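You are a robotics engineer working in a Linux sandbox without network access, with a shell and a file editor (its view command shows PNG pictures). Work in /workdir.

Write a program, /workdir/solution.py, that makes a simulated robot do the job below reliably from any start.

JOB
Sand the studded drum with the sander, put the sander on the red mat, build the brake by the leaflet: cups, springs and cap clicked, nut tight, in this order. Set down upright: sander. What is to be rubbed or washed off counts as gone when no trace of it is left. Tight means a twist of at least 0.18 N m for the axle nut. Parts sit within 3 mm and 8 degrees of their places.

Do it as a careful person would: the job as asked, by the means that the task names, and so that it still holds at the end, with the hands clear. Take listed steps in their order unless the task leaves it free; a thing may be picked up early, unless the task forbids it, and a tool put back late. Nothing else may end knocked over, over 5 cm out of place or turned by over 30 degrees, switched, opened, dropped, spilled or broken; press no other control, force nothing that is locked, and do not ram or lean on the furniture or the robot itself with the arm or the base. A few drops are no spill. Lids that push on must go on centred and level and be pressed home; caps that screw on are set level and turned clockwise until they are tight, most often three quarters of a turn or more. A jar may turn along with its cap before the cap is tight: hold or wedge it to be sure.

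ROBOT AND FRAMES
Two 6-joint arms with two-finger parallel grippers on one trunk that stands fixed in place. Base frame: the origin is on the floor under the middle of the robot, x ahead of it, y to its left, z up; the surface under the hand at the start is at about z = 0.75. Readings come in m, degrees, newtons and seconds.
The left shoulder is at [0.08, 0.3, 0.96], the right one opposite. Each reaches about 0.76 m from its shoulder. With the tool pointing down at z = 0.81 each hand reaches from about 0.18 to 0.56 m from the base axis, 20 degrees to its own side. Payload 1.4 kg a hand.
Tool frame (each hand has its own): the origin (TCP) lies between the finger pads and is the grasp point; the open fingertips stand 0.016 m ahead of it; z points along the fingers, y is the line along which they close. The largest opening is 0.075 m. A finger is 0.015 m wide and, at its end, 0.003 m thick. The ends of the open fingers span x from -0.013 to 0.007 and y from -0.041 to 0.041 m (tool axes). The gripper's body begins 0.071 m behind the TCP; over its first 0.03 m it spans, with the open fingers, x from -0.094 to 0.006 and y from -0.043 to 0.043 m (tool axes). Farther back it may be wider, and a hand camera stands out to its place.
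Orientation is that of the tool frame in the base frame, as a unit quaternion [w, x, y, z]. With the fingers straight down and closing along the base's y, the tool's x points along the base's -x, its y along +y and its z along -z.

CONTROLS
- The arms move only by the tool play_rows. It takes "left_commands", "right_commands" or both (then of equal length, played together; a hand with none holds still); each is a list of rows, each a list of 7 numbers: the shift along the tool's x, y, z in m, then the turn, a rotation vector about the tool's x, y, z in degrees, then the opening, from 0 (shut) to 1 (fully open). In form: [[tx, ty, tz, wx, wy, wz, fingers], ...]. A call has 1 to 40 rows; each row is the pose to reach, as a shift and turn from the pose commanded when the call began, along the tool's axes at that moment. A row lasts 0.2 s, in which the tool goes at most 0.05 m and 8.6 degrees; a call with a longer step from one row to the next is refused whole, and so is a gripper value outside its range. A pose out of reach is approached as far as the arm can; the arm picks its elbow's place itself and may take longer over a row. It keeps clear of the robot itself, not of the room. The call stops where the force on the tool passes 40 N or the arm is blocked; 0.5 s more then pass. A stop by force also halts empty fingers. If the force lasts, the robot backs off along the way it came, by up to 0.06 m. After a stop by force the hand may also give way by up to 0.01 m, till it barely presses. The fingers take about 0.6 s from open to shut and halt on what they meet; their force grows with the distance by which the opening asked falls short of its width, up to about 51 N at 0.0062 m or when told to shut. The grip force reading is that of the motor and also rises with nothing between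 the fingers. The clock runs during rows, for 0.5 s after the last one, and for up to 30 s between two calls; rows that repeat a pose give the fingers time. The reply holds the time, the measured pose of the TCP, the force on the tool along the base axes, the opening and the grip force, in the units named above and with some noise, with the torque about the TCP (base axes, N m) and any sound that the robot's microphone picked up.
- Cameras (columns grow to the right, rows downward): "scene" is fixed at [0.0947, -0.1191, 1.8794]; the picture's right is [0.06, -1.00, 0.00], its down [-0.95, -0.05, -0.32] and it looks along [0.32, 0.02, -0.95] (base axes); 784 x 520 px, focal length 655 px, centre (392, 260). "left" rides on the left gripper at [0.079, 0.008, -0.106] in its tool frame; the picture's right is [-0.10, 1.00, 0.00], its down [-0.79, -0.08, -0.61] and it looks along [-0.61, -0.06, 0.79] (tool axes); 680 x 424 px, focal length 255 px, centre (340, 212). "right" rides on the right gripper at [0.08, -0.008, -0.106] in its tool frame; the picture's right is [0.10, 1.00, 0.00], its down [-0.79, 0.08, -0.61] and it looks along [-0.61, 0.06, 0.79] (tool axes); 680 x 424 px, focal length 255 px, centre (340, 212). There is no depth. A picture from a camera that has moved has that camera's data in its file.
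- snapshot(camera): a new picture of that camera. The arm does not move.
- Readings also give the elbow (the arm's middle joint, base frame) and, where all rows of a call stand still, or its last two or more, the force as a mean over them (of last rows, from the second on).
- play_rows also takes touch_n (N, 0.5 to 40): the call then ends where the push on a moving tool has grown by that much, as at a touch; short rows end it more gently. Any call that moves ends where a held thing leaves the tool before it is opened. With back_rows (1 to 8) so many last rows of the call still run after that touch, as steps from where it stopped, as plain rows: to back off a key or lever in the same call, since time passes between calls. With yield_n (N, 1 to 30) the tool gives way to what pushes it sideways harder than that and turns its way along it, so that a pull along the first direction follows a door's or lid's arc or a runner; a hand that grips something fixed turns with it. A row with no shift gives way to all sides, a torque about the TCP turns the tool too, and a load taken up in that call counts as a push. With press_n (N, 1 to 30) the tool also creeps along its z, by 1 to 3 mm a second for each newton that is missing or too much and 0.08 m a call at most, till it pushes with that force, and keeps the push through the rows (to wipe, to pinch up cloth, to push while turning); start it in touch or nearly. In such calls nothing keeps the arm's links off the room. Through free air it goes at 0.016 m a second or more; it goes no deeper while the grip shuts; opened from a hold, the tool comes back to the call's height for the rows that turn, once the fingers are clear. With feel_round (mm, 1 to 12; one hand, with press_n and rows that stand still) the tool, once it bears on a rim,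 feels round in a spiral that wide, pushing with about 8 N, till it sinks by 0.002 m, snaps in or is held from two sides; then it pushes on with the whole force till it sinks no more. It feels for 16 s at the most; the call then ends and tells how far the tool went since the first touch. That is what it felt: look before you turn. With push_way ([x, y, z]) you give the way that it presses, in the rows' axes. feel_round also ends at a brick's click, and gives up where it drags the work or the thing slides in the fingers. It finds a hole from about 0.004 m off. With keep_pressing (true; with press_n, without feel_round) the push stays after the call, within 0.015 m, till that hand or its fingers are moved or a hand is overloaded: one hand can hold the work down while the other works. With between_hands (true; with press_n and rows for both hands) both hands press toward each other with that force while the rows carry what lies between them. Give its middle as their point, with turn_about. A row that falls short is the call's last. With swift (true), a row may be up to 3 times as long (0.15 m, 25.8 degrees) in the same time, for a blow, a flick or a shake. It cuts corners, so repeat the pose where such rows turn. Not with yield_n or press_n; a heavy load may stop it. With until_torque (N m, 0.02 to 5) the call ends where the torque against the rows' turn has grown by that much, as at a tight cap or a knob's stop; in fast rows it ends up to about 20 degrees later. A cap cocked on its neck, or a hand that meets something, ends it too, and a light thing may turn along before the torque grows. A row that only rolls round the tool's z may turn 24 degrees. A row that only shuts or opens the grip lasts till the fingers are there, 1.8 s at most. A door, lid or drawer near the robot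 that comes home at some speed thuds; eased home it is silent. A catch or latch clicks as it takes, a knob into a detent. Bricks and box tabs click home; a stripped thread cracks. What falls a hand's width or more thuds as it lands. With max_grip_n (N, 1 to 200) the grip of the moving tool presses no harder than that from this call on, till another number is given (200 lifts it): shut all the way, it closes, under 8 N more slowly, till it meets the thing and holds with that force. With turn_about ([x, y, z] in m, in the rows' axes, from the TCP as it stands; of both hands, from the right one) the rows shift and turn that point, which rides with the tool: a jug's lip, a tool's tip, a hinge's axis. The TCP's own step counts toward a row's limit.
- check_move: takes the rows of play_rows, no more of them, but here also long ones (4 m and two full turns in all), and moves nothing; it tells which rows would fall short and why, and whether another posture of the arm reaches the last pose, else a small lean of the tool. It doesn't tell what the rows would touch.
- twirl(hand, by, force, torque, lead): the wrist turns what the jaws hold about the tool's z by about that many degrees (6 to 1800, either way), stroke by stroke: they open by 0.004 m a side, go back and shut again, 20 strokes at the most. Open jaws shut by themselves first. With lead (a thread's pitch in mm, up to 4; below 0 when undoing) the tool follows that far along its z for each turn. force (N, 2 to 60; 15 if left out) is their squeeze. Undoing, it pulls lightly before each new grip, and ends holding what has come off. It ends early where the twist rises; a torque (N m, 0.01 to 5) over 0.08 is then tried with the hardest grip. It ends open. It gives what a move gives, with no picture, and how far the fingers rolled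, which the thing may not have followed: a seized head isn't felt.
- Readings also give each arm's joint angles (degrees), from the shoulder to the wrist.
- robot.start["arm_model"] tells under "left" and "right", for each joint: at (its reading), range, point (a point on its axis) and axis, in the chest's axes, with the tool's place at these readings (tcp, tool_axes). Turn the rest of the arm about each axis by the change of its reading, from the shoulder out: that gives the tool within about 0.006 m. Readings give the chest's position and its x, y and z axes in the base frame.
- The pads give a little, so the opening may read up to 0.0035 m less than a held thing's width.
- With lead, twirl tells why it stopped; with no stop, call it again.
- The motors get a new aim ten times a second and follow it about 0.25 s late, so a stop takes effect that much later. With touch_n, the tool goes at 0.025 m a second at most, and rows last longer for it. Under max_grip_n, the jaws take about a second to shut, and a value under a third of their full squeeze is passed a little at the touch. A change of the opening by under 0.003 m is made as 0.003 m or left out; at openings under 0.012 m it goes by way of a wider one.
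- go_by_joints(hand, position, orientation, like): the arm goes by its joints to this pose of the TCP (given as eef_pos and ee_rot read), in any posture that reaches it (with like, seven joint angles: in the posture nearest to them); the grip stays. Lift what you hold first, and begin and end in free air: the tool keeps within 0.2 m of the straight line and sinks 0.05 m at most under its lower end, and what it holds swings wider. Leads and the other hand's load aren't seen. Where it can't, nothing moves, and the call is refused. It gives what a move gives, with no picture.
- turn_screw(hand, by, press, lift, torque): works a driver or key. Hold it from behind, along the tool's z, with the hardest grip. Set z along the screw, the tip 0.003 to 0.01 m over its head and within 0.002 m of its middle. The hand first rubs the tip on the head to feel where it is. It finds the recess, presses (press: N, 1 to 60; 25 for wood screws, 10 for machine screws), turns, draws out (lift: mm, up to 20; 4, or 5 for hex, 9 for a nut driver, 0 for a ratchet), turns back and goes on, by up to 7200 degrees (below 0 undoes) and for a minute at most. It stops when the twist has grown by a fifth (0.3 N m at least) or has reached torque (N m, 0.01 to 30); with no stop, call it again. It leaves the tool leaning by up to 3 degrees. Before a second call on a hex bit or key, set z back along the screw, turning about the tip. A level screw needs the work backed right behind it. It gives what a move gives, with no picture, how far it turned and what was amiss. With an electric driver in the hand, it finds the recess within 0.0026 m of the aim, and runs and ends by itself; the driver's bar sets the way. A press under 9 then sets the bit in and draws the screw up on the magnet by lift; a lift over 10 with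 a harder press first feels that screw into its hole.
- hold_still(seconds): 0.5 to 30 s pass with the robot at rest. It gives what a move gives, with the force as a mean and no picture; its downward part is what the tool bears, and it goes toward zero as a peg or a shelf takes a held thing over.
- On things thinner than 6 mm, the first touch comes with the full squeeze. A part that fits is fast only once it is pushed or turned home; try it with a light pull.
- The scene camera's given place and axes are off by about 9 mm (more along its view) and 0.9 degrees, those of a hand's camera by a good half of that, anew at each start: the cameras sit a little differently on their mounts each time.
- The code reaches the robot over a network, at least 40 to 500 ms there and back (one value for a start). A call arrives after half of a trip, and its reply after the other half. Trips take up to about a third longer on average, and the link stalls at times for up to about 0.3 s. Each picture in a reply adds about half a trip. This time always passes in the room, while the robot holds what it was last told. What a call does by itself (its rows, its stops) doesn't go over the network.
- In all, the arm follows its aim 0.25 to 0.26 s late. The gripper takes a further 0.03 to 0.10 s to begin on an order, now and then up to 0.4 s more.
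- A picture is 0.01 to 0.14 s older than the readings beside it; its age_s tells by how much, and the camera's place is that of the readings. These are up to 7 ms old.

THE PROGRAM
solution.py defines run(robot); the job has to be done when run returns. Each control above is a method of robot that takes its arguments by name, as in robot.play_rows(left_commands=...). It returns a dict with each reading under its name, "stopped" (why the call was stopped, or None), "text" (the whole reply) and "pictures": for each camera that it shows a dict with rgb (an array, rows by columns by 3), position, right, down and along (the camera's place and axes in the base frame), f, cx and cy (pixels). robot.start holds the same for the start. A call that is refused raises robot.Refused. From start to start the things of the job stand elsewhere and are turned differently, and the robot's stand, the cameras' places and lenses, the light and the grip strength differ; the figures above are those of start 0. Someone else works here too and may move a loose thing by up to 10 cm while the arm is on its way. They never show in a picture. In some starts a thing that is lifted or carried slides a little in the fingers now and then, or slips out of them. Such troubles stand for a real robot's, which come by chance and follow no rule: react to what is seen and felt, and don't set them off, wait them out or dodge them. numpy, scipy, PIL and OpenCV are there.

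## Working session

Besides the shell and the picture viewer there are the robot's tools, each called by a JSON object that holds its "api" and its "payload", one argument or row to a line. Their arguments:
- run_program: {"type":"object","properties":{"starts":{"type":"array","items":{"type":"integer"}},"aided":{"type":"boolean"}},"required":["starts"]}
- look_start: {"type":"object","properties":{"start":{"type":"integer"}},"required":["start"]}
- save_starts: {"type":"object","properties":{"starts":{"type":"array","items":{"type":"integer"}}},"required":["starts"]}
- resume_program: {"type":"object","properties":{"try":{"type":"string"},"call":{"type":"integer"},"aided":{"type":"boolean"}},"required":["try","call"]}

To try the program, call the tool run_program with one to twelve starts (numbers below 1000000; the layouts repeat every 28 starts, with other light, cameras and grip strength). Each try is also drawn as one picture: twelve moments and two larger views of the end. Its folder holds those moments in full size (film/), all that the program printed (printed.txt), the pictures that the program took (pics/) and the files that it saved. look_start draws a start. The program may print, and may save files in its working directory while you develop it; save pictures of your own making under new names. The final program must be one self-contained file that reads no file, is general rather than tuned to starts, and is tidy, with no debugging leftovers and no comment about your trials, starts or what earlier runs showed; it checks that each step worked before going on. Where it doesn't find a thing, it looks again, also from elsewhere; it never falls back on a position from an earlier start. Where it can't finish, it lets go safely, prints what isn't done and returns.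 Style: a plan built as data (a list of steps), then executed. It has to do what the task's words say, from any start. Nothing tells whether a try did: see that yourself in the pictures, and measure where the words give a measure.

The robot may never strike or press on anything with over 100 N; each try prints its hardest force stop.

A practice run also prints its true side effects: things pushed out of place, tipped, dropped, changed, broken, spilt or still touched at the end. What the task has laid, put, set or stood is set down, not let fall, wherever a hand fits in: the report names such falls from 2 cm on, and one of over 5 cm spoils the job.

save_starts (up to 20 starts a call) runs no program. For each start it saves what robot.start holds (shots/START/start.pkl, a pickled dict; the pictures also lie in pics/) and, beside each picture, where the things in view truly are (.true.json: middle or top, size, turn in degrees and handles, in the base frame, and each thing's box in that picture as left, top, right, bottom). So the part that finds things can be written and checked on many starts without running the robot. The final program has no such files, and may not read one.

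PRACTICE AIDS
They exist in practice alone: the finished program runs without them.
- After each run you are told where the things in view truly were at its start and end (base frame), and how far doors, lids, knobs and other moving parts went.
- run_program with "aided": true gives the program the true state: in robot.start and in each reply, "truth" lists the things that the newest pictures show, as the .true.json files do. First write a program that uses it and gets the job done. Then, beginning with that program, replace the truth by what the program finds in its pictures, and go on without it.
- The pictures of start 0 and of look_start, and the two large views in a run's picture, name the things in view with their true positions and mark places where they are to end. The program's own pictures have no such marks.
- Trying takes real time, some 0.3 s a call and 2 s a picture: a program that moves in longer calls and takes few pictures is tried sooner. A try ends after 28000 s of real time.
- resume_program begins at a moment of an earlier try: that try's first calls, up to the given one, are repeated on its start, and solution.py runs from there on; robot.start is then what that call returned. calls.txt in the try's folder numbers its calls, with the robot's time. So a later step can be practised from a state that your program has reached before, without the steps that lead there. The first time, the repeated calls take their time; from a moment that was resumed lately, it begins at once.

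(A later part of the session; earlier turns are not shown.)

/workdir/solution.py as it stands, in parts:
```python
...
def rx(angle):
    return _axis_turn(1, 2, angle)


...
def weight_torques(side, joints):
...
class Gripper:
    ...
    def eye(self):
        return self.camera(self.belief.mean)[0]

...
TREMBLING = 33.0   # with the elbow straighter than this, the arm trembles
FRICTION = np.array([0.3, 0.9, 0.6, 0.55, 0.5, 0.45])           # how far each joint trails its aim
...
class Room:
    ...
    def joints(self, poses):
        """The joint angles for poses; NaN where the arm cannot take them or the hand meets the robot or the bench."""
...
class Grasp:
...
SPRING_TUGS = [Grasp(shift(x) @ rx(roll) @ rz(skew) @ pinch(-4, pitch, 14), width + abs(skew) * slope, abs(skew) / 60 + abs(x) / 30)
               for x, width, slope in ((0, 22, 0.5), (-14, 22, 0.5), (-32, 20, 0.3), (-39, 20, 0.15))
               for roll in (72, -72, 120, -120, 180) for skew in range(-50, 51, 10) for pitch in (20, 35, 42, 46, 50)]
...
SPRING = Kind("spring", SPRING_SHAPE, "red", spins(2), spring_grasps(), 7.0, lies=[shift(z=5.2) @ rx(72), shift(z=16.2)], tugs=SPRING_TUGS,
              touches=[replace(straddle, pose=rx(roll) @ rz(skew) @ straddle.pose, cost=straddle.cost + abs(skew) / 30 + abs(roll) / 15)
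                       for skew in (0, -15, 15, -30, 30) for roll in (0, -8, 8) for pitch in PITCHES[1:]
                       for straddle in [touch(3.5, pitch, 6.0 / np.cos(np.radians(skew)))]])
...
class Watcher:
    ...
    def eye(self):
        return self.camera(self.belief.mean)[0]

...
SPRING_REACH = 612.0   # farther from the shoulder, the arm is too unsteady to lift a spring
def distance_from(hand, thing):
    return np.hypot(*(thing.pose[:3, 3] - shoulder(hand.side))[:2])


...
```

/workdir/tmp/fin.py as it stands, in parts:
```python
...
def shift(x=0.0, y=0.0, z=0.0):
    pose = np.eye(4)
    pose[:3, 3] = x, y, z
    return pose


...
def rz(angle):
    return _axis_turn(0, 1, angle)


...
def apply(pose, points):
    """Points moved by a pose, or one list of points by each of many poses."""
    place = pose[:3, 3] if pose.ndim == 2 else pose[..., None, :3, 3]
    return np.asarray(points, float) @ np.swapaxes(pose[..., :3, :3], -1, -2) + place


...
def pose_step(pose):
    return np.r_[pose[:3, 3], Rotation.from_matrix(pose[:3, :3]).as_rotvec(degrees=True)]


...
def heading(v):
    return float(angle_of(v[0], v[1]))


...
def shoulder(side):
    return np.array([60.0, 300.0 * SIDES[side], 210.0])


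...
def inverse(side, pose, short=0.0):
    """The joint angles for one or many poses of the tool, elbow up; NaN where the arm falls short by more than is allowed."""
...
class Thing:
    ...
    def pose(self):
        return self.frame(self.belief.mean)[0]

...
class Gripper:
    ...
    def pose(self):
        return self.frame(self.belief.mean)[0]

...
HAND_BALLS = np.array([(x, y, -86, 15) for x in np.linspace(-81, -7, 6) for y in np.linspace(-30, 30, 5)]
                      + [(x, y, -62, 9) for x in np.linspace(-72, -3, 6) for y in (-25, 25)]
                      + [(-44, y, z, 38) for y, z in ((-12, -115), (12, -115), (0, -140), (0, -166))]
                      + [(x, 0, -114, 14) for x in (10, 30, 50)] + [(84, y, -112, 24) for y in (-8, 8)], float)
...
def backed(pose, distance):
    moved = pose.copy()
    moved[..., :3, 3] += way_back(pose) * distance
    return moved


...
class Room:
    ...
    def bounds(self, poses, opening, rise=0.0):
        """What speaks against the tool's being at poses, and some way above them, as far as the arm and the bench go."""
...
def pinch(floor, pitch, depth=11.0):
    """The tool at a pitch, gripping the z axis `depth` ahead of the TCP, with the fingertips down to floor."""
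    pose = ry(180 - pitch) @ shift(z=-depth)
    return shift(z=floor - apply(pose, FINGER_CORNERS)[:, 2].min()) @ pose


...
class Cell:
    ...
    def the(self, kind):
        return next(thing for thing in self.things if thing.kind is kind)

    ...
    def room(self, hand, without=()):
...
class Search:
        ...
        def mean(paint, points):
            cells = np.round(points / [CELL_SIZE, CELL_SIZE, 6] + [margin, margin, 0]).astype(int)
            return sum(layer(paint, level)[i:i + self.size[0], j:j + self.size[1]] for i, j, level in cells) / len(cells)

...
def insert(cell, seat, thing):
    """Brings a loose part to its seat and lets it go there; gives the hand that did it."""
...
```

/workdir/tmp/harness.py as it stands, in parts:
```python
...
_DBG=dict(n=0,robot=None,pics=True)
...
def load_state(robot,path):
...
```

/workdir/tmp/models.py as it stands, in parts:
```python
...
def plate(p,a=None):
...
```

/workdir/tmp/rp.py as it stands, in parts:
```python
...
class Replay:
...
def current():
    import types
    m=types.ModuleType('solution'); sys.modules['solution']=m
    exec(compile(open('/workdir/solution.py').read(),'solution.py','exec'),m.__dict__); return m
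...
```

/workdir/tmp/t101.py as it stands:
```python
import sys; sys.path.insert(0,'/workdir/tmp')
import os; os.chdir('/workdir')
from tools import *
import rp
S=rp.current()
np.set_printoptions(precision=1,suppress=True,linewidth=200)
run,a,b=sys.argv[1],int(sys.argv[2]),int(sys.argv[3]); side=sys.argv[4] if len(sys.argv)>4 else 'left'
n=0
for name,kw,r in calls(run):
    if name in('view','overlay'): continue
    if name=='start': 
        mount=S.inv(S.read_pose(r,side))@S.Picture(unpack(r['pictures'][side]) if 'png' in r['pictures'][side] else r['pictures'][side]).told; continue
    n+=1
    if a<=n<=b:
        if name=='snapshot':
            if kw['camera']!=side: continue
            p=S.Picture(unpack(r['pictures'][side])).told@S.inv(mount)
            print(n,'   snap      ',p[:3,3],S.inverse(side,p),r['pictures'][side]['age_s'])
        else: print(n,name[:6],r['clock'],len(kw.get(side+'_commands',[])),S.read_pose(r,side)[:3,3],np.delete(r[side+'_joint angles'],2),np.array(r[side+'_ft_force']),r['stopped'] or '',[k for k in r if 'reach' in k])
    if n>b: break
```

```bash
cd /workdir && cat > tmp/t103.py <<'E'
import sys,importlib.util,numpy as np
sp=importlib.util.spec_from_file_location('m','tmp/fin.py'); m=importlib.util.module_from_spec(sp); sys.modules['m']=m; sp.loader.exec_module(m)
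np.set_printoptions(precision=1,suppress=True,linewidth=200)
for floor in (9,12,16):
  for pitch in (42,46,48,50,52,54,56):
    T=m.pinch(floor,pitch,17)   # tip on axis
    heel=m.apply(T,m.HEELS)[:,2].min(); tip=m.apply(T,np.array([[-8.6,0,14],[-4.1,0,17],[4.2,0,17]]))
    out=[]
    for e in (24,27,30,33,38):
        rs=np.arange(660,740,0.5); J=m.inverse('left',m.shift(60,300,0)@np.array([m.shift(r) for r in rs])@T)
        ok=J[:,2]>=e; out.append(rs[ok].max())
    print(floor,pitch,'heel %.1f'%heel,'tip z',tip[:,2],'x',tip[:,0],'r',out, J[ok][-1])
E
python tmp/t103.py; python tmp/t101.py 083_start144 1084 1097 left; python tmp/t101.py 083_start144 1212 1222 left
```

```text
9 42 heel 140.2 tip z [19.9 14.7  9.1] x [ 4.4  3.  -3.1] r [np.float64(673.0), np.float64(671.5), np.float64(670.0), np.float64(668.0), np.float64(663.5)] [-0.  75.4 38.4 24.2 90.  -0. ]
9 46 heel 141.0 tip z [20.5 15.2  9.2] x [ 3.8  2.8 -2.9] r [np.float64(688.5), np.float64(687.0), np.float64(685.5), np.float64(683.0), np.float64(679.0)] [-0.  76.6 38.3 19.1 90.  -0. ]
9 48 heel 141.2 tip z [20.8 15.5  9.3] x [ 3.5  2.7 -2.8] r [np.float64(696.0), np.float64(694.5), np.float64(692.5), np.float64(690.5), np.float64(686.5)] [-0.  77.3 38.1 16.6 90.  -0. ]
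9 50 heel 141.1 tip z [21.1 15.7  9.4] x [ 3.2  2.6 -2.7] r [np.float64(703.0), np.float64(701.5), np.float64(700.0), np.float64(697.5), np.float64(693.5)] [-0.  77.9 38.2 13.9 90.  -0. ]
9 52 heel 141.0 tip z [21.3 15.9  9.4] x [ 2.9  2.5 -2.6] r [np.float64(709.5), np.float64(708.5), np.float64(706.5), np.float64(704.5), np.float64(700.5)] [-0.  78.6 38.  11.3 90.  -0. ]
9 54 heel 140.6 tip z [21.6 16.2  9.5] x [ 2.6  2.4 -2.5] r [np.float64(716.5), np.float64(715.0), np.float64(713.0), np.float64(711.0), np.float64(707.0)] [-0.  79.3 38.1  8.6 90.  -0. ]
9 56 heel 140.1 tip z [21.8 16.4  9.5] x [ 2.3  2.3 -2.3] r [np.float64(722.5), np.float64(721.0), np.float64(719.5), np.float64(717.5), np.float64(713.0)] [-0.  79.9 38.4  5.8 90.  -0. ]
12 42 heel 143.2 tip z [22.9 17.7 12.1] x [ 4.4  3.  -3.1] r [np.float64(673.0), np.float64(671.5), np.float64(670.0), np.float64(667.5), np.float64(663.5)] [-0.  75.2 38.2 24.6 90.  -0. ]
12 46 heel 144.0 tip z [23.5 18.2 12.2] x [ 3.8  2.8 -2.9] r [np.float64(688.5), np.float64(687.0), np.float64(685.0), np.float64(683.0), np.float64(679.0)] [-0.  76.3 38.2 19.5 90.  -0. ]
12 48 heel 144.2 tip z [23.8 18.5 12.3] x [ 3.5  2.7 -2.8] r [np.float64(695.5), np.float64(694.5), np.float64(692.5), np.float64(690.5), np.float64(686.5)] [-0.  77.  38.1 17.  90.  -0. ]
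12 50 heel 144.1 tip z [24.1 18.7 12.4] x [ 3.2  2.6 -2.7] r [np.float64(703.0), np.float64(701.5), np.float64(700.0), np.float64(697.5), np.float64(693.5)] [-0.  77.5 38.2 14.3 90.  -0. ]
12 52 heel 144.0 tip z [24.3 18.9 12.4] x [ 2.9  2.5 -2.6] r [np.float64(709.5), np.float64(708.5), np.float64(706.5), np.float64(704.5), np.float64(700.5)] [-0.  78.3 38.1 11.7 90.  -0. ]
12 54 heel 143.6 tip z [24.6 19.2 12.5] x [ 2.6  2.4 -2.5] r [np.float64(716.5), np.float64(715.0), np.float64(713.0), np.float64(711.0), np.float64(707.0)] [-0.  78.9 38.2  8.9 90.  -0. ]
12 56 heel 143.1 tip z [24.8 19.4 12.5] x [ 2.3  2.3 -2.3] r [np.float64(722.5), np.float64(721.0), np.float64(719.5), np.float64(717.5), np.float64(713.0)] [-0.  79.5 38.4  6.1 90.  -0. ]
16 42 heel 147.2 tip z [26.9 21.7 16.1] x [ 4.4  3.  -3.1] r [np.float64(672.5), np.float64(671.5), np.float64(669.5), np.float64(667.5), np.float64(663.0)] [-0.  74.6 38.5 24.9 90.  -0. ]
16 46 heel 148.0 tip z [27.5 22.2 16.2] x [ 3.8  2.8 -2.9] r [np.float64(688.0), np.float64(687.0), np.float64(685.0), np.float64(683.0), np.float64(679.0)] [-0.  75.9 38.  20.1 90.  -0. ]
16 48 heel 148.2 tip z [27.8 22.5 16.3] x [ 3.5  2.7 -2.8] r [np.float64(695.5), np.float64(694.5), np.float64(692.5), np.float64(690.5), np.float64(686.0)] [-0.  76.3 38.5 17.2 90.  -0. ]
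16 50 heel 148.1 tip z [28.1 22.7 16.4] x [ 3.2  2.6 -2.7] r [np.float64(703.0), np.float64(701.5), np.float64(699.5), np.float64(697.5), np.float64(693.5)] [-0.  77.1 38.1 14.7 90.  -0. ]
16 52 heel 148.0 tip z [28.3 22.9 16.4] x [ 2.9  2.5 -2.6] r [np.float64(709.5), np.float64(708.5), np.float64(706.5), np.float64(704.5), np.float64(700.5)] [-0.  77.8 38.1 12.1 90.  -0. ]
16 54 heel 147.6 tip z [28.6 23.2 16.5] x [ 2.6  2.4 -2.5] r [np.float64(716.5), np.float64(715.0), np.float64(713.5), np.float64(711.0), np.float64(707.0)] [-0.  78.4 38.2  9.4 90.  -0. ]
16 56 heel 147.1 tip z [28.8 23.4 16.5] x [ 2.3  2.3 -2.3] r [np.float64(722.5), np.float64(721.5), np.float64(719.5), np.float64(717.5), np.float64(713.5)] [-0.  79.2 38.   6.7 90.  -0. ]
1084    snap       [591.3 117.8 203.3] [19.9 34.5 74.9 24.9 93.4  0.5] 0.048
1085 play_r 1880.0 18 [761.2 376.3  88.9] [-6.9 75.  34.1 13.3 85.  -7.6] [-8.8 -0.8  0.6]  []
1086    snap       [760.7 376.3  89.4] [-6.9 74.4 35.3 12.7 85.  -7.6] 0.046
1087 play_r 1881.8 3 [762.1 376.2  57.8] [-6.9 79.2 32.1 11.9 84.8 -7.6] [-8.5 -0.9  0.9]  []
1088    snap       [762.6 376.4  60.5] [-6.9 78.5 33.2 11.2 84.8 -7.6] 0.052
1089 play_r 1883.2 1 [763.7 376.8  55.7] [-6.9 80.7 29.5 13.1 84.9 -7.7] [-8.2 -1.2  2. ]  []
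1090 play_r 1884.9 5 [764.4 377.9  29.3] [-7.  84.  29.  10.2 85.2 -7.6] [ 7.3  0.8 -1.1]  []
1091 play_r 1885.9 1 [761.2 378.1  27.1] [-7.  83.6 29.6 10.9 85.2 -7.6] [ 5.7  1.2 -1.9]  []
1092 play_r 1886.9 1 [766.9 375.5  49.5] [-6.8 82.5 27.6 12.6 85.1 -7.5] [ 3.8  1.5 -1.2]  []
1093 play_r 1887.9 1 [762.2 372.6  26.2] [-6.6 84.4 28.  11.9 85.1 -7.6] [-0.4 -0.2  0.6]  []
1094 play_r 1888.8 1 [763.1 373.6  29.7] [-6.7 84.  28.4 11.6 85.1 -7.6] [ 7.2  0.6 -2.8]  []
1095 play_r 1889.8 1 [761.3 373.8  29.8] [-6.7 83.3 29.5 11.5 85.1 -7.6] [-5.2 -0.8 -0.4]  []
1096 play_r 1890.8 1 [767.1 374.1  40.3] [-6.6 83.3 28.3 11.  85.2 -7.6] [ 6.8  1.  -1.5]  []
1097 play_r 1891.7 1 [770.7 374.4  47.2] [-6.6 83.3 27.6 10.6 85.2 -7.6] [ 5.9  0.9 -1.8]  []
1213 play_r 2094.5 30 [764.  370.4  85.2] [-6.2 78.1 28.1 17.  86.2 -6.6] [-7.  -1.3  0.3]  []
1214    snap       [763.3 370.8  85.4] [-6.2 77.4 29.6 16.2 86.2 -6.6] 0.032
1215 play_r 2096.2 3 [763.4 372.7  51.9] [-6.5 82.8 25.4 16.2 85.6 -7. ] [-6.9 -0.8  1.1]  []
1216    snap       [761.7 372.2  51.2] [-6.5 81.6 27.9 15.1 85.5 -7.1] 0.042
1217 play_r 2097.6 1 [762.1 375.1  49. ] [-6.8 83.  25.5 16.2 85.  -7.3] [-6.9 -1.1  1.7]  []
1218 play_r 2098.5 1 [762.7 378.1  45.7] [-7.1 83.8 24.6 16.1 84.9 -7.3] [ 2.6  0.6 -0.4]  []
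1219 play_r 2099.4 1 [768.3 375.7  68.8] [-6.9 82.6 23.  17.1 84.7 -7.4] [-6.1 -1.4  1.5]  []
1220 play_r 2101.4 6 [767.1 374.3  34.2] [-6.7 85.8 24.1 13.4 85.  -7.6] [1.1 1.6 0.8]  []
1221 play_r 2103.0 1 [766.9 374.1  33.9] [-6.7 85.6 24.5 13.2 84.9 -7.6] [-1.1 -0.2  2.6]  []
1222 play_r 2104.6 4 [752.7 384.3  66.5] [-7.9 75.5 36.7 12.3 83.9 -8.2] [ 7.4  1.3 -2.2]  []
```

```bash
cd /workdir && tmp/e <<'E'
sub('i_kinds','''tugs=[Grasp(shift(x) @ pinch(floor, pitch, 14), 50, abs(x) / 8) for x in (0, -4, -8, -11) for floor in (12, 16, 19, 21) for pitch in range(50, 63, 2)])''',
'''tugs=[Grasp(shift(x) @ pinch(floor, pitch, 14), 50, abs(x) / 8)
                 for x in (0, -3, -6) for floor, pitch in ((11, 50), (11, 52), (11, 54), (14, 56))], reach=700.0)''')
sub('i_kinds','''    lies: list = (np.eye(4),)''','''    reach: float = np.inf   # farther from a shoulder, the arm is too unsteady to lift it, and draws it nearer first
    lies: list = (np.eye(4),)''')
sub('i_kinds','''lies=[shift(z=5.2) @ rx(72), shift(z=16.2)], tugs=SPRING_TUGS,''','''lies=[shift(z=5.2) @ rx(72), shift(z=16.2)],
              tugs=SPRING_TUGS, reach=612.0,''')
sub('l_moves','''SPRING_REACH = 612.0   # farther from the shoulder, the arm is too unsteady to lift a spring
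''','')
sub('l_moves','''if thing.kind is SPRING and not thing.holder and min(distance_from(hand, thing) for hand in cell.hands) > SPRING_REACH:''',
'''if not thing.holder and min(distance_from(hand, thing) for hand in cell.hands) > thing.kind.reach:''')
sub('g_hand','''        """The shoulder sticks the more, the more it bears; joints that tremble hardly stick."""
        friction = FRICTION + 0.06 * (weight_torques(self.side, self.joints)[1] - 8.5) * np.eye(6)[1]
        friction[1:4] *= np.clip(1 + (self.joints[2] - TREMBLING) / 6, 0.2, 1)
        return friction
''','''        """The shoulder sticks the more, the more it bears."""
        return FRICTION + 0.06 * (weight_torques(self.side, self.joints)[1] - 8.5) * np.eye(6)[1]
''')
E
grep -n "SPRING_REACH\|TREMBLING" src/*.py; grep -n "def friction" -A5 runs/083_start144/solution.py; tmp/b -1 083_start122 1153
```

```text
src/g_hand.py:142:TREMBLING = 33.0   # with the elbow straighter than this, the arm trembles
src/h_room.py:139:        fits = self.joints(poses)[:, 2] > TREMBLING + 5
962:    def friction(self):
963-        """The shoulder sticks the more, the more it bears."""
964-        return FRICTION + 0.06 * (weight_torques(self.side, self.joints)[1] - 8.5) * np.eye(6)[1]
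965-
966-    def lead(self, way):
967-        """Aims that draw the joints along a way: each runs ahead by its friction and by its burden."""
!! ATTR belief sum 391
```

{"api": "resume_program", "payload": {
  "try": "083_start122",
  "call": 1153,
  "aided": true
}}

```text
start 122: the program ran to its end; ended at 2464 s after 80 calls; force stops 0; side effects: none; picture: runs/088_start122/film.png
truly, at the start (base frame, m): sander middle [0.375, -0.229, 0.768], turned -90.0 degrees; studded drum middle [0.531, -0.201, 0.798], turned 92.0 degrees; red mat top [0.31, -0.27, 0.755], turned -90.0 degrees; wheel cylinder middle [0.637, 0.17, 0.763], turned -38.0 degrees; relined shoe middle [0.46, 0.442, 0.764], turned 104.0 degrees; wheel bearing middle [0.288, 0.468, 0.756], turned -126.0 degrees; relined shoe middle [0.332, 0.164, 0.764], turned 49.0 degrees; wheel bearing middle [0.287, -0.043, 0.756], turned 63.0 degrees; spacer tube middle [0.368, 0.263, 0.772], turned -107.0 degrees; axle washer middle [0.315, 0.035, 0.763], turned -90.0 degrees; hold-down cup middle [0.379, 0.309, 0.756], turned 110.0 degrees; hold-down cup middle [0.296, 0.309, 0.756], turned -95.0 degrees; return spring middle [0.484, 0.254, 0.754], turned 122.0 degrees; return spring middle [0.601, 0.361, 0.754], turned 169.0 degrees; axle nut middle [0.38, -0.063, 0.756], turned 116.0 degrees; dust cap middle [0.769, 0.292, 0.765], turned -95.0 degrees
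truly, at the end (base frame, m): sander middle [0.306, -0.273, 0.773], turned -61.0 degrees; studded drum middle [0.495, 0.07, 0.841], turned 142.0 degrees; red mat top [0.31, -0.27, 0.755], turned -90.0 degrees; wheel bearing middle [0.495, 0.07, 0.883], turned 142.0 degrees; axle washer middle [0.496, 0.07, 0.89], turned -83.0 degrees; axle nut middle [0.495, 0.07, 0.898], turned 91.0 degrees; dust cap middle [0.769, 0.292, 0.765], turned -95.0 degrees; cork-lined disc middle [0.405, -0.59, 0.819], turned 0.0 degrees; cork-lined disc middle [0.405, -0.56, 0.819], turned 0.0 degrees; cork-lined disc middle [0.405, -0.62, 0.819], turned 0.0 degrees; cork-lined disc middle [0.405, -0.53, 0.819], turned 0.0 degrees; steel disc middle [0.405, -0.65, 0.818], turned 90.0 degrees; cork-lined disc middle [0.405, -0.5, 0.819], turned 0.0 degrees; steel disc middle [0.405, -0.68, 0.818], turned 90.0 degrees; steel disc middle [0.405, -0.71, 0.818], turned 90.0 degrees; steel disc middle [0.405, -0.74, 0.818], turned -90.0 degrees
truly, parts that move: light switch rocker turns from -7 (shut) to 7 (open) degrees: 7 at the start, 7 to 7 on the way, 7 at the end
click the cap on: the cap is out of reach
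click the cap on: the cap is out of reach
click the cap on: the cap is out of reach
click the cap on: the cap is out of reach
click the cap on: the cap is out of reach
click the cap on: the cap is out of reach
click the cap on: the cap is out of reach
click the cap on: the cap is out of reach
click the cap on: the cap is out of reach
click the cap on: the cap is out of reach
click the cap on: the cap is out of reach
click the cap on: the cap is out of reach
click the cap on: the cap is out of reach
click the cap on: the cap is out of reach
```

```bash
cd /workdir && tmp/lg 088_122 0 30 "" 200 | head -30; cat tmp/t94.py
```

```text
[0] resumed 1153 0.003
[0] STEP 17 click the cap on t 2225.2 cpu 0.6
[0] choose inf left 130.0
[0] choose inf left 130.0
[0] FAILED click the cap on the cap is out of reach fit:3135 insert:3080 fetch:1884
[3] moved l 14 1.2 12.2
[4] look l drum:0.00/0 f0.79 s0.5 
[5] moved l 7 0.8 3.0
[6] look l drum:0.00/0 f0.81 s0.6 
[7] moved l 27 0.8 6.1
[8] look s drum:0.56/303 f0.56 s0.8 
[8] again 0 cap False 1.79 [772.4 291 14.8]
[8] choose inf left 130.0
[8] choose inf left 130.0
[8] FAILED click the cap on the cap is out of reach fit:3135 insert:3080 fetch:1884
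[9] moved l 24 0.7 3.3
[10] look l drum:0.00/0 f0.80 s0.4 
[11] moved l 12 0.9 2.3
[12] look l drum:0.00/0 f0.80 s0.5 
[13] moved l 26 0.6 4.7
[14] look s drum:0.56/304 f0.56 s0.7 
[14] again 0 cap False 1.77 [772.2 290.7 14.8]
[14] choose inf left 130.0
[14] choose inf left 130.0
[14] FAILED click the cap on the cap is out of reach fit:3135 insert:3080 fetch:1884
[15] moved l 24 0.5 4.9
[16] look l drum:0.00/0 f0.80 s0.3 
[17] moved l 12 0.4 2.2
[18] look l drum:0.00/0 f0.79 s0.4 
[19] moved l 26 0.7 5.1
import sys; sys.path.insert(0,'tmp')
import rp,numpy as np,time,pickle,io
def transfer(run,a,b,fn):
    """poses from a replay, put into a cell of the current code"""
    m0,c0,(args,kw)=rp.grab(run,a,b,fn)
    import glob
    n=max(k for k in (int(f.split('_')[-1][:-4]) for f in glob.glob(f'/workdir/runs/{run}/state_*.pkl')) if k<=a)
    m=rp.current(); robot=rp.Replay([],0,0); m._DBG['robot']=robot; m._DBG['log']=sys.stdout
    cell=m.load_state(robot,f'/workdir/runs/{run}/state_{n}.pkl')
    for h in cell.hands: h.held=None; h.parked=True
    for t,t0 in zip(cell.things,c0.things):
        if t0.kind in m0.TIPPED: t.kind=m.TIPPED[m0.TIPPED.index(t0.kind)]
        if not t0.holder and t is not cell.plate: t.put(t0.pose,m.RESTING)
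    return m,cell
if __name__=='__main__':
  m,cell=transfer('078_start112',180,182,'route')
  th=next(t for t in cell.things if t.kind in m.TIPPED)
  leaning = m.shift(z=-m.apply(m.rx(-70), th.kind.points)[:, 2].min()) @ m.rx(-70)
  spots = np.array([spot for spot, _ in m.bench_spots(cell, th)])
  t0=time.time(); print(m.route(cell,th,spots@leaning,0) is not None, time.time()-t0)
  m,cell=transfer('078_start119',447,449,'route')
  seat=m.PLAN[10].seat
  for th in [t for t in cell.things if t.kind is m.BEARING]:
    t0=time.time(); print(th.pose[:3,3], m.route(cell,th,cell.plate.pose@seat.poses,seat.entry+seat.clear) is not None, time.time()-t0)
```

```bash
cd /workdir && cat > tmp/t104.py <<'E'
import sys; sys.path.insert(0,'tmp')
import rp,numpy as np
np.set_printoptions(precision=1,suppress=True,linewidth=200)
m=rp.current(); robot=rp.Replay([],0,0); m._DBG['robot']=robot; m._DBG['log']=sys.stdout
cell=m.load_state(robot,'/workdir/runs/083_start122/state_1153.pkl')
cap=cell.the(m.CAP); print(cap.pose[:3,3]); h=cell.hands[0]; R=cell.room(h,[cap]); print(R.error, m.pose_step(R.unfoot), h.joints)
for x in (0,-3,-6,-8,-11):
  for floor,pitch in ((11,52),(11,54),(14,56),(16,56),(16,57),(18,58)):
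    T=m.shift(*cap.pose[:3,3])@m.rz(m.heading(cap.pose[:3,3]-m.shoulder('left')))@m.shift(x)@m.pinch(floor,pitch,14)
    J=m.inverse('left',R.unfoot@T); c=m.apply(T,m.HAND_BALLS[:,:3]); 
    print(x,floor,pitch,J,J-R.error,'cam %.1f'%(c[:,2]-m.HAND_BALLS[:,3]).min(),R.bounds(T[None],np.array([62.])), R.joints(m.backed(T,25)))
E
python tmp/t104.py
```

```text
[769.9  290.06  -0.09]
[ 0.96  0.42 -1.19 -3.93  1.33  2.3 ] [17.72 -4.25 -2.21  0.15 -0.09  0.  ] [26.06 38.9  62.14 55.78 87.09 -5.1 ]
0 11 52 [ 1.22   nan   nan   nan 90.42  0.14] [ 0.26   nan   nan   nan 89.09 -2.16] cam 3.9 [inf] [nan nan nan nan nan nan]
0 11 54 [ 1.22   nan   nan   nan 90.43  0.12] [ 0.26   nan   nan   nan 89.1  -2.17] cam -1.4 [inf] [nan nan nan nan nan nan]
0 14 56 [ 1.22   nan   nan   nan 90.43  0.11] [ 0.27   nan   nan   nan 89.1  -2.19] cam -3.6 [inf] [nan nan nan nan nan nan]
0 16 56 [ 1.22   nan   nan   nan 90.43  0.11] [ 0.27   nan   nan   nan 89.1  -2.19] cam -1.6 [inf] [nan nan nan nan nan nan]
0 16 57 [ 1.22   nan   nan   nan 90.44  0.1 ] [ 0.27   nan   nan   nan 89.11 -2.19] cam -4.2 [inf] [nan nan nan nan nan nan]
0 18 58 [ 1.22   nan   nan   nan 90.44  0.1 ] [ 0.27   nan   nan   nan 89.11 -2.2 ] cam -4.8 [inf] [nan nan nan nan nan nan]
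-3 11 52 [ 1.22   nan   nan   nan 90.42  0.14] [ 0.26   nan   nan   nan 89.09 -2.16] cam 3.9 [inf] [nan nan nan nan nan nan]
-3 11 54 [ 1.22   nan   nan   nan 90.43  0.12] [ 0.27   nan   nan   nan 89.1  -2.17] cam -1.4 [inf] [nan nan nan nan nan nan]
-3 14 56 [ 1.22   nan   nan   nan 90.43  0.11] [ 0.27   nan   nan   nan 89.11 -2.18] cam -3.6 [inf] [nan nan nan nan nan nan]
-3 16 56 [ 1.22   nan   nan   nan 90.43  0.11] [ 0.27   nan   nan   nan 89.11 -2.18] cam -1.6 [inf] [nan nan nan nan nan nan]
-3 16 57 [ 1.23   nan   nan   nan 90.44  0.1 ] [ 0.27   nan   nan   nan 89.11 -2.19] cam -4.2 [inf] [nan nan nan nan nan nan]
-3 18 58 [ 1.23 84.65 28.13  9.14 90.44  0.1 ] [ 0.27 84.23 29.32 13.07 89.11 -2.2 ] cam -4.8 [2.34] [ 1.23 81.72 28.39 11.8  90.45  0.1 ]
-6 11 52 [ 1.22   nan   nan   nan 90.42  0.14] [ 0.26   nan   nan   nan 89.09 -2.16] cam 3.9 [inf] [nan nan nan nan nan nan]
-6 11 54 [ 1.22   nan   nan   nan 90.43  0.13] [ 0.27   nan   nan   nan 89.1  -2.17] cam -1.4 [inf] [nan nan nan nan nan nan]
-6 14 56 [ 1.23   nan   nan   nan 90.44  0.11] [ 0.27   nan   nan   nan 89.11 -2.18] cam -3.6 [inf] [nan nan nan nan nan nan]
-6 16 56 [ 1.23   nan   nan   nan 90.44  0.11] [ 0.27   nan   nan   nan 89.11 -2.18] cam -1.6 [inf] [nan nan nan nan nan nan]
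-6 16 57 [ 1.23 84.49 28.14 10.28 90.44  0.11] [ 0.27 84.08 29.33 14.21 89.11 -2.19] cam -4.2 [2.34] [ 1.23 81.62 28.29 13.   90.44  0.11]
-6 18 58 [ 1.23 82.41 32.73  6.78 90.44  0.1 ] [ 0.27 81.99 33.92 10.7  89.11 -2.2 ] cam -4.8 [1.7] [ 1.24 79.5  32.93  9.49 90.45  0.1 ]
-8 11 52 [ 1.22   nan   nan   nan 90.42  0.14] [ 0.27   nan   nan   nan 89.1  -2.16] cam 3.9 [inf] [nan nan nan nan nan nan]
-8 11 54 [ 1.22   nan   nan   nan 90.43  0.13] [ 0.27   nan   nan   nan 89.1  -2.17] cam -1.4 [inf] [nan nan nan nan nan nan]
-8 14 56 [ 1.23 85.34 26.12 12.46 90.44  0.11] [ 0.27 84.92 27.31 16.39 89.11 -2.18] cam -3.6 [2.65] [ 1.23 82.52 26.17 15.22 90.44  0.12]
-8 16 56 [ 1.23 85.07 26.22 12.63 90.44  0.11] [ 0.27 84.65 27.41 16.56 89.11 -2.18] cam -1.6 [2.64] [ 1.23 82.35 26.06 15.5  90.44  0.12]
-8 16 57 [ 1.23 82.94 31.34  8.64 90.44  0.11] [ 0.27 82.52 32.53 12.57 89.11 -2.19] cam -4.2 [1.88] [ 1.23 80.07 31.46 11.38 90.45  0.11]
-8 18 58 [ 1.23 81.18 35.26  5.48 90.44  0.1 ] [ 0.28 80.76 36.45  9.4  89.12 -2.2 ] cam -4.8 [1.39] [ 1.24 78.27 35.44  8.21 90.45  0.1 ]
-11 11 52 [ 1.22   nan   nan   nan 90.42  0.14] [ 0.27   nan   nan   nan 89.1  -2.15] cam 3.9 [inf] [nan nan nan nan nan nan]
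-11 11 54 [ 1.23   nan   nan   nan 90.43  0.13] [ 0.27   nan   nan   nan 89.1  -2.17] cam -1.4 [inf] [nan nan nan nan nan nan]
-11 14 56 [ 1.23 82.84 31.25  9.82 90.44  0.11] [ 0.27 82.42 32.45 13.75 89.11 -2.18] cam -3.6 [1.89] [ 1.24 80.01 31.29 12.61 90.44  0.12]
-11 16 56 [ 1.23 82.58 31.32 10.01 90.44  0.11] [ 0.27 82.16 32.51 13.94 89.11 -2.18] cam -1.6 [1.88] [ 1.24 79.83 31.21 12.88 90.44  0.12]
-11 16 57 [ 1.23 81.03 35.27  6.62 90.44  0.11] [ 0.28 80.61 36.46 10.55 89.11 -2.19] cam -4.2 [1.39] [ 1.24 78.16 35.37  9.39 90.45  0.11]
-11 18 58 [ 1.23 79.57 38.58  3.77 90.44  0.1 ] [ 0.28 79.15 39.77  7.69 89.12 -2.19] cam -4.8 [1.03] [ 1.24 76.65 38.74  6.53 90.45  0.1 ]
```

```bash
cd /workdir && tmp/e <<'E'
sub('i_kinds','''for x in (0, -3, -6) for floor, pitch in ((11, 50), (11, 52), (11, 54), (14, 56))], reach=700.0)''',
'''for x in (0, -3, -6, -8) for floor, pitch in ((11, 50), (11, 52), (11, 54), (14, 56), (16, 57), (18, 58))], reach=700.0)''')
sub('i_kinds','50, abs(x) / 8)\n','50, abs(x) / 6 + floor / 20)\n')
E
tmp/b -1 083_start122 1153; cat > tmp/t105.py <<'E'
import sys,glob; sys.path.insert(0,'tmp')
import rp,numpy as np
np.set_printoptions(precision=1,suppress=True,linewidth=200)
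m=rp.current(); robot=rp.Replay([],0,0); m._DBG['robot']=robot; m._DBG['log']=sys.stdout
for r in sorted(glob.glob('runs/083_*')):
    n=max(int(f.split('_')[-1][:-4]) for f in glob.glob(r+'/state_*.pkl'))
    cell=m.load_state(robot,f'{r}/state_{n}.pkl')
    print(r,n,[cell.belief.mean[cell.belief.blocks[s,'foot']] for s in m.SIDES],[cell.belief.mean[cell.belief.blocks[s,'errors']][:6] for s in m.SIDES], cell.plate.pose[:3,3])
E
python tmp/t105.py
```

```text
!! ATTR belief sum 391
runs/083_start122 1153 [array([-17.4 ,   4.8 ,   1.35,  -0.15,   0.09,   0.  ]), array([-7.69, -2.57,  1.17, -0.05, -0.96,  0.  ])] [array([ 0.86,  0.41, -1.18, -3.91,  1.39,  2.25]), array([-0.57,  0.65,  0.09, -2.21, -0.62,  3.06])] [499.96  68.94  -0.2 ]
runs/083_start125 1135 [array([-1.28, -0.32, -0.44, -0.07, -0.65,  0.  ]), array([-3.91,  1.42,  2.18, -0.41, -0.54,  0.  ])] [array([ 0.42,  0.56, -0.03,  0.15,  2.25,  1.93]), array([ 0.43,  0.49,  0.05, -1.16,  0.74,  0.79])] [445.25 122.47  -0.01]
runs/083_start126 1140 [array([-0.62,  4.15, -1.45, -0.01, -0.67,  0.  ]), array([-4.96, -4.51,  2.16, -0.14, -0.53,  0.  ])] [array([0.34, 0.22, 0.1 , 0.08, 0.88, 5.53]), array([ 0.16,  0.79, -0.23, -0.35,  0.11,  7.38])] [545.28 120.83   0.33]
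runs/083_start133 1231 [array([ 1.92,  0.48, -0.46, -0.02, -0.69,  0.  ]), array([ 2.48,  0.86, -1.25, -0.17, -0.01,  0.  ])] [array([-0.48,  0.71, -0.15,  1.63, -1.69,  0.72]), array([-0.04, -0.13, -0.14,  1.68,  0.19, -4.19])] [542.43 117.74   0.34]
runs/083_start134 97 [array([ 4.77,  0.41, -1.47, -0.05, -0.79,  0.  ]), array([ 3.55,  2.97, -0.88, -0.36, -0.9 ,  0.  ])] [array([-0.24,  0.81, -0.1 ,  2.89, -0.31,  0.04]), array([ 0.37,  0.89, -0.37,  2.38,  1.15, -3.17])] [436.3  401.37   0.23]
runs/083_start135 1058 [array([ 1.19, -0.7 ,  0.1 , -0.25, -0.69,  0.  ]), array([ 7.05,  1.83, -1.16, -0.18, -0.63,  0.  ])] [array([ 0.42,  0.64,  0.17,  1.25,  1.27, -4.18]), array([0.02, 0.48, 0.05, 3.01, 0.63, 2.75])] [491.32 122.92  -0.01]
runs/083_start137 1145 [array([ 8.63,  1.33, -0.58,  0.23, -0.5 ,  0.  ]), array([ 7.9 ,  0.9 , -1.88, -0.59, -0.52,  0.  ])] [array([-0.24,  0.53,  0.18,  3.32,  0.6 ,  1.06]), array([-0.6 ,  0.43, -0.3 ,  3.35, -2.4 , -1.07])] [541.41 174.68   0.31]
runs/083_start138 1288 [array([ 4.58,  1.76,  0.93,  0.15, -0.7 ,  0.  ]), array([-8.25, -1.3 ,  1.78, -0.18, -0.45,  0.  ])] [array([-0.59,  0.48,  0.68,  0.53, -1.74, -0.09]), array([-0.05,  0.11,  0.43, -2.47, -1.03, -1.37])] [546.    21.21  -0.14]
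runs/083_start139 373 [array([ 1.46,  3.33,  0.39,  0.06, -0.42,  0.  ]), array([-0.99,  1.29,  0.47, -0.32, -0.62,  0.  ])] [array([-0.55,  0.55, -0.08,  1.  , -1.36, -1.44]), array([-0.17,  0.38,  0.23, -0.19, -0.98, -0.4 ])] [594.21 123.78  -0.02]
runs/083_start144 1241 [array([ 5.57,  3.85,  1.42,  0.15, -0.86,  0.  ]), array([14.39, -1.04, -2.1 , -0.07, -0.48,  0.  ])] [array([-0.1 ,  0.97,  0.38,  1.96, -1.47,  2.85]), array([-0.62,  0.6 ,  0.15,  5.1 , -1.12, -3.25])] [591.8  117.01   0.34]
runs/083_start147 275 [array([-0.37, -2.98,  0.2 , -0.01, -0.7 ,  0.  ]), array([ 3.59,  2.96, -0.68,  0.  , -0.48,  0.  ])] [array([ 0.53,  0.28,  0.58, -0.18,  1.74, -2.33]), array([-0.58,  0.31,  0.18,  1.56, -0.72, -3.02])] [543.88  69.66  -0.45]
runs/083_start152 1160 [array([12.52, -0.35, -2.58,  0.38, -0.62,  0.  ]), array([-1.17, -1.22,  1.77, -0.43, -0.92,  0.  ])] [array([-0.59,  0.39,  0.48,  4.29, -0.56,  0.71]), array([-0.29,  0.75,  0.35, -0.02, -2.3 , -2.99])] [491.24  71.9   -0.02]
```

{"api": "resume_program", "payload": {
  "try": "083_start122",
  "call": 1153,
  "aided": true
}}

```text
start 122: the program ran to its end; ended at 2520 s after 118 calls; force stops 0; side effects: none; picture: runs/089_start122/film.png
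truly, at the start (base frame, m): sander middle [0.375, -0.229, 0.768], turned -90.0 degrees; studded drum middle [0.531, -0.201, 0.798], turned 92.0 degrees; red mat top [0.31, -0.27, 0.755], turned -90.0 degrees; wheel cylinder middle [0.637, 0.17, 0.763], turned -38.0 degrees; relined shoe middle [0.46, 0.442, 0.764], turned 104.0 degrees; wheel bearing middle [0.288, 0.468, 0.756], turned -126.0 degrees; relined shoe middle [0.332, 0.164, 0.764], turned 49.0 degrees; wheel bearing middle [0.287, -0.043, 0.756], turned 63.0 degrees; spacer tube middle [0.368, 0.263, 0.772], turned -107.0 degrees; axle washer middle [0.315, 0.035, 0.763], turned -90.0 degrees; hold-down cup middle [0.379, 0.309, 0.756], turned 110.0 degrees; hold-down cup middle [0.296, 0.309, 0.756], turned -95.0 degrees; return spring middle [0.484, 0.254, 0.754], turned 122.0 degrees; return spring middle [0.601, 0.361, 0.754], turned 169.0 degrees; axle nut middle [0.38, -0.063, 0.756], turned 116.0 degrees; dust cap middle [0.769, 0.292, 0.765], turned -95.0 degrees
truly, at the end (base frame, m): sander middle [0.306, -0.273, 0.773], turned -61.0 degrees; studded drum middle [0.495, 0.07, 0.841], turned 142.0 degrees; red mat top [0.31, -0.27, 0.755], turned -90.0 degrees; wheel bearing middle [0.495, 0.07, 0.883], turned 142.0 degrees; axle washer middle [0.496, 0.07, 0.89], turned -83.0 degrees; axle nut middle [0.495, 0.07, 0.898], turned 91.0 degrees; dust cap middle [0.769, 0.292, 0.765], turned -95.0 degrees; cork-lined disc middle [0.405, -0.59, 0.819], turned 0.0 degrees; cork-lined disc middle [0.405, -0.56, 0.819], turned 0.0 degrees; cork-lined disc middle [0.405, -0.62, 0.819], turned 0.0 degrees; cork-lined disc middle [0.405, -0.53, 0.819], turned 0.0 degrees; steel disc middle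 [0.405, -0.65, 0.818], turned 90.0 degrees; cork-lined disc middle [0.405, -0.5, 0.819], turned 0.0 degrees; steel disc middle [0.405, -0.68, 0.818], turned 90.0 degrees; steel disc middle [0.405, -0.71, 0.818], turned 90.0 degrees; steel disc middle [0.405, -0.74, 0.818], turned -90.0 degrees
truly, parts that move: light switch rocker turns from -7 (shut) to 7 (open) degrees: 7 at the start, 7 to 7 on the way, 7 at the end
click the cap on: something is in the way at the cap
click the cap on: the cap is out of reach
click the cap on: the cap is out of reach
click the cap on: the cap was out of reach and has been drawn nearer
click the cap on: the cap is out of reach
click the cap on: the cap is out of reach
click the cap on: the cap is out of reach
click the cap on: the cap is out of reach
click the cap on: the cap is out of reach
click the cap on: the cap is out of reach
click the cap on: the cap is out of reach
click the cap on: the cap is out of reach
click the cap on: the cap is out of reach
click the cap on: the cap is out of reach
```

```bash
cd /workdir; tmp/lg 089_122 0 70 "took|tug|FAILED|choose|look l cap|again" 200 | head -40; python tmp/t101.py 089_start122 1153 1215 left 2>/dev/null | head -64
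```

```text
[0] choose 4.9 left 122.0
[2] look l cap:0.70/167 f0.81 s1.8 
[4] look l cap:0.61/154 f0.81 s2.7 
[14] FAILED click the cap on something is in the way at the cap fit:3135 insert:3080 fetch:1877 tug:1774 close_on:1721
[17] choose inf left 130.0
[17] choose inf left 130.0
[17] FAILED click the cap on the cap is out of reach fit:3135 insert:3080 fetch:1884
[25] again 0 cap False 1.23 [773.1 289.3 14.8]
[31] again 1 cap False 1.65 [772.3 290.6 14.8]
[31] choose inf left 130.0
[31] choose inf left 130.0
[31] FAILED click the cap on the cap is out of reach fit:3135 insert:3080 fetch:1884
[37] again 0 cap False 1.77 [771.3 288 14.8]
[37] choose 10.1 left 122.0
[39] look l cap:0.71/167 f0.81 s1.8 
[41] look l cap:0.56/148 f0.81 s2.1 
[52] took cap left off [-15.1 3.7 1.2 -0.5 -1.7 0.3] opening 0.0 [-3.2 1 1.4]
[52] tug [-55 0.9 0 ] 50
[55] FAILED click the cap on the cap was out of reach and has been drawn nearer fit:3135 insert:3080 fetch:1877 tug:1784
[64] again 0 cap False 1.77 [771.5 291.4 14.8]
[64] choose inf left 130.0
[64] choose inf left 130.0
[64] FAILED click the cap on the cap is out of reach fit:3135 insert:3080 fetch:1884
[70] again 0 cap False 1.76 [771.7 289.8 14.8]
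[70] choose inf left 130.0
[70] choose inf left 130.0
[70] FAILED click the cap on the cap is out of reach fit:3135 insert:3080 fetch:1884
```

```bash
cd /workdir && python tmp/t101.py 089_start122 0 56 left 2>&1 | head -64
```

```text
1 play_r 2231.8 19 [746.3 299.   73.1] [ -2.7  72.6  40.2  13.9  75.8 -10.5] [0.5 0.1 0.2]  []
2    snap       [745.5 299.2  72.8] [ -2.7  72.5  40.4  14.   75.8 -10.5] 0.126
3 play_r 2234.0 3 [745.9 300.2  45.6] [ -2.9  75.5  40.4  11.2  75.5 -10.6] [-2.9 -0.2  0.3]  []
4    snap       [745.5 300.6  46. ] [ -2.9  75.3  40.6  11.3  75.4 -10.6] 0.133
5 play_r 2235.7 1 [749.8 300.5  20.7] [ -2.8  86.   23.   20.8  75.5 -10.8] [ 0.2 -0.7  0.1]  []
6 play_r 2236.7 1 [752.7 300.9  24.4] [ -2.9  88.5  17.2  23.6  75.5 -11. ] [-0.4  0.6 -0.7]  []
7 play_r 2238.6 1 [768.8 300.8  63.5] [ -2.8  84.3  20.6  19.   75.5 -10.9] [ 3.  -0.6 -1.2] stopped in row 1 (left hand): the arm was blocked; the commanded pose is now the measured one []
8 play_r 2241.1 8 [755.9 299.   19. ] [ -2.7  85.   27.1  15.1  75.4 -10.5] [-7.7 -0.7  4.7]  []
9 play_r 2242.2 1 [744.4 299.7 -11.1] [ -2.8  89.3  22.6  19.3  75.5 -10.7] [ 5.  -0.1 -2.3]  []
10 play_r 2243.2 1 [755.  302.3  20.3] [ -3.   85.   26.3  16.2  75.4 -11. ] [-5.9 -0.1  0.7]  []
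11 play_r 2244.3 1 [750.5 300.2   4. ] [ -2.8  88.8  21.2  19.7  75.7 -10.8] [-0.6 -0.2  0.2]  []
12 play_r 2245.4 1 [752.2 298.9  11. ] [ -2.7  86.6  24.4  17.8  75.6 -10.8] [ 3.   0.3 -0.3]  []
13 play_r 2246.6 1 [754.4 298.4   7.6] [ -2.6  89.8  18.8  20.   75.5 -10.9] [-1.8  0.8  0.3]  []
14 play_r 2247.6 1 [759.2 298.6  27.4] [ -2.6  84.8  26.   15.6  75.5 -10.8] [-5.4 -0.6 -0.2]  []
15 play_r 2248.7 1 [767.2 298.9  58.9] [ -2.7  80.8  29.3  12.9  75.5 -10.8] [-6.9 -1.3  1.7]  []
16 play_r 2249.8 1 [761.  298.7  40.7] [ -2.7  83.5  26.   16.3  75.5 -10.8] [-2.2  0.1  0.1]  []
17 go_by_ 2250.9 0 [771.5 299.   72.6] [ -2.6  79.3  30.5  11.4  75.5 -10.8] [ 4.2 -0.6 -0.8]  []
18 play_r 2252.3 1 [773.3 298.9  80.6] [ -2.6  78.8  30.2  11.5  75.5 -10.9] [ 2.6 -0.5  0.2]  []
19 play_r 2253.4 1 [772.7 298.8  83.8] [ -2.6  77.8  31.6  10.9  75.5 -10.9] [ 1.5  0.1 -1.7]  []
20 play_r 2257.0 12 [616.1 292.  112.5] [  1.9  40.1  85.4  12.2  88.  -21.8] [-0.5  1.7 -2.1]  []
21    snap       [614.6 292.1 111.3] [  1.9  40.1  85.6  12.4  88.1 -21.8] 0.104
22 play_r 2261.1 13 [638.5 243.  127.6] [  8.3  45.   73.4  20.6 107.9  34.5] [ 1.1 -0.5  1.7]  []
23    snap       [637.7 243.6 127.2] [  8.2  44.9  73.6  20.6 107.7  34.4] 0.121
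24 play_r 2268.0 27 [263.7 559.7 214.7] [-51.8   0.2 108.5  47.2  90.6   1.1] [ 1.3  2.3 -0.6]  []
26 play_r 2275.8 28 [654.7 251.  129.8] [  7.2  48.6  66.7  23.5 107.1  33.7] [-2.9  1.7 -0.4]  []
27    snap       [653.9 251.4 129.8] [  7.1  48.4  67.   23.4 107.   33.7] 0.123
28 play_r 2277.8 2 [656.2 252.7 130.4] [  7.   48.6  66.7  23.  107.1  33.4] [-2.   0.2  0.5]  []
29    snap       [655.5 253.4 130.6] [  6.9  48.4  67.   22.9 106.9  33.5] 0.122
30 play_r 2284.9 28 [260.2 560.4 213.7] [-52.4   0.1 108.9  47.2  90.4   0.9] [ 0.8 -0.2  0.3]  []
32 play_r 2292.5 25 [619.7 297.5 124.8] [  1.2  38.8  85.8  11.3  87.4 -22. ] [-2.9  0.3 -0.2]  []
33    snap       [619.5 297.4 125.3] [  1.2  38.7  85.7  11.5  87.5 -22. ] 0.108
34 play_r 2296.7 13 [631.1 246.8 127. ] [  8.1  43.4  76.5  19.2 107.9  34.4] [-3.4  1.2 -1. ]  []
35    snap       [630.6 247.2 126.9] [  8.   43.2  76.8  19.2 107.7  34.4] 0.124
36 play_r 2303.7 27 [264.5 561.7 213.1] [-51.9   0.9 108.2  47.1  90.5   1.3] [2.5 2.2 0.4]  []
38 play_r 2312.5 30 [748.8 294.9  75.7] [-2.1 73.1 38.6 14.7 77.  -9.7] [-1.5  1.   1.5]  []
39    snap       [747.9 295.   76.1] [-2.1 72.8 39.1 14.6 77.  -9.7] 0.136
40 play_r 2314.6 3 [744.6 297.2  34.7] [ -2.4  76.9  39.4  11.7  76.2 -10.3] [-0.8 -0.5  0.8]  []
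41    snap       [743.9 297.3  35.2] [ -2.5  76.7  39.7  11.8  76.2 -10.3] 0.122
42 play_r 2316.3 1 [751.3 301.9  22.9] [ -2.8  87.1  20.2  22.4  76.5 -10.1] [-1.7  0.2  0.5]  []
43 play_r 2317.5 1 [750.5 299.3  24.2] [ -2.5  87.7  18.4  24.   76.7 -10.1] [ 3.4 -0.5 -2.1]  []
44 play_r 2319.2 1 [765.1 300.   54.6] [ -2.5  85.1  20.   20.   76.6 -10.1] [ 2.2 -0.5 -1.6] stopped in row 1 (left hand): the arm was blocked; the commanded pose is now the measured one []
45 play_r 2321.7 7 [749.1 293.9   2.9] [ -2.2  86.   27.1  16.1  76.3 -10.1] [-2.8 -0.4  0.4]  []
46 play_r 2322.8 1 [752.  297.6   8.4] [ -2.4  87.   24.2  17.7  76.3 -10.1] [-0.2 -0.4  0.9]  []
47 play_r 2324.0 1 [749.4 299.5   0.6] [ -2.6  88.6  22.1  19.1  76.4 -10.1] [-4.4 -0.4  1.3]  []
48 play_r 2325.3 1 [753.1 302.3  10.3] [ -2.8  89.4  18.8  21.   76.5 -10.2] [ 2.2  0.  -3.1]  []
49 play_r 2326.4 1 [761.2 299.5  32.5] [ -2.4  85.4  23.7  17.1  76.8 -10.1] [-6.5 -0.3  1.6]  []
50 play_r 2327.7 1 [759.7 297.1  27.8] [ -2.3  84.4  26.8  15.   76.6 -10.1] [-0.6  0.1  1.4]  []
51 play_r 2328.9 1 [754.8 299.2  14.2] [ -2.5  87.3  22.6  18.4  76.4 -10.2] [-0.7 -1.   1.5]  []
52 play_r 2330.4 1 [751.2 297.5   6.7] [ -2.5  86.5  25.5  17.   76.2 -10.2] [-3.2  1.   1.4]  []
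53 play_r 2333.3 10 [732.8 297.9  92.3] [ -2.6  60.2  68.3 -12.3  76.  -10.5] [ 3.8 -1.   9.5]  []
54 play_r 2335.3 3 [715.3 296.3  67.7] [ -2.7  60.1  70.9 -10.1  75.3 -10.7] [-6.  -0.8 -0.1] stopped in row 3 (left hand): the arm was blocked; the commanded pose is now the measured one []
55 play_r 2337.0 1 [709.1 295.9  60.2] [ -2.7  59.8  72.3 -10.1  75.3 -10.6] [-3.4  0.2  0. ]  []
56 play_r 2338.1 1 [715.2 296.7  69.2] [ -2.7  59.9  71.  -10.1  75.3 -10.8] [-0.8 -0.5 -0.3]  []
```

```bash
cd /workdir && tmp/e <<'E'
sub('i_kinds','''for x in (0, -3, -6, -8) for floor''','''for x in (0, -4, -8, -11, -14) for floor''')
sub('i_kinds','50, abs(x) / 6 + floor / 20)\n','50, abs(x) / 7 + floor / 20)\n')
sub('h_room','''** 2).sum(-1) * 3
''','''** 2).sum(-1) * 3
    ends += np.clip((TREMBLING + 4 - joints[..., 2]) / 3, 0, 3)
''')
E
tmp/b -1 083_start122 1153
```

```text
!! ATTR belief sum 391
```

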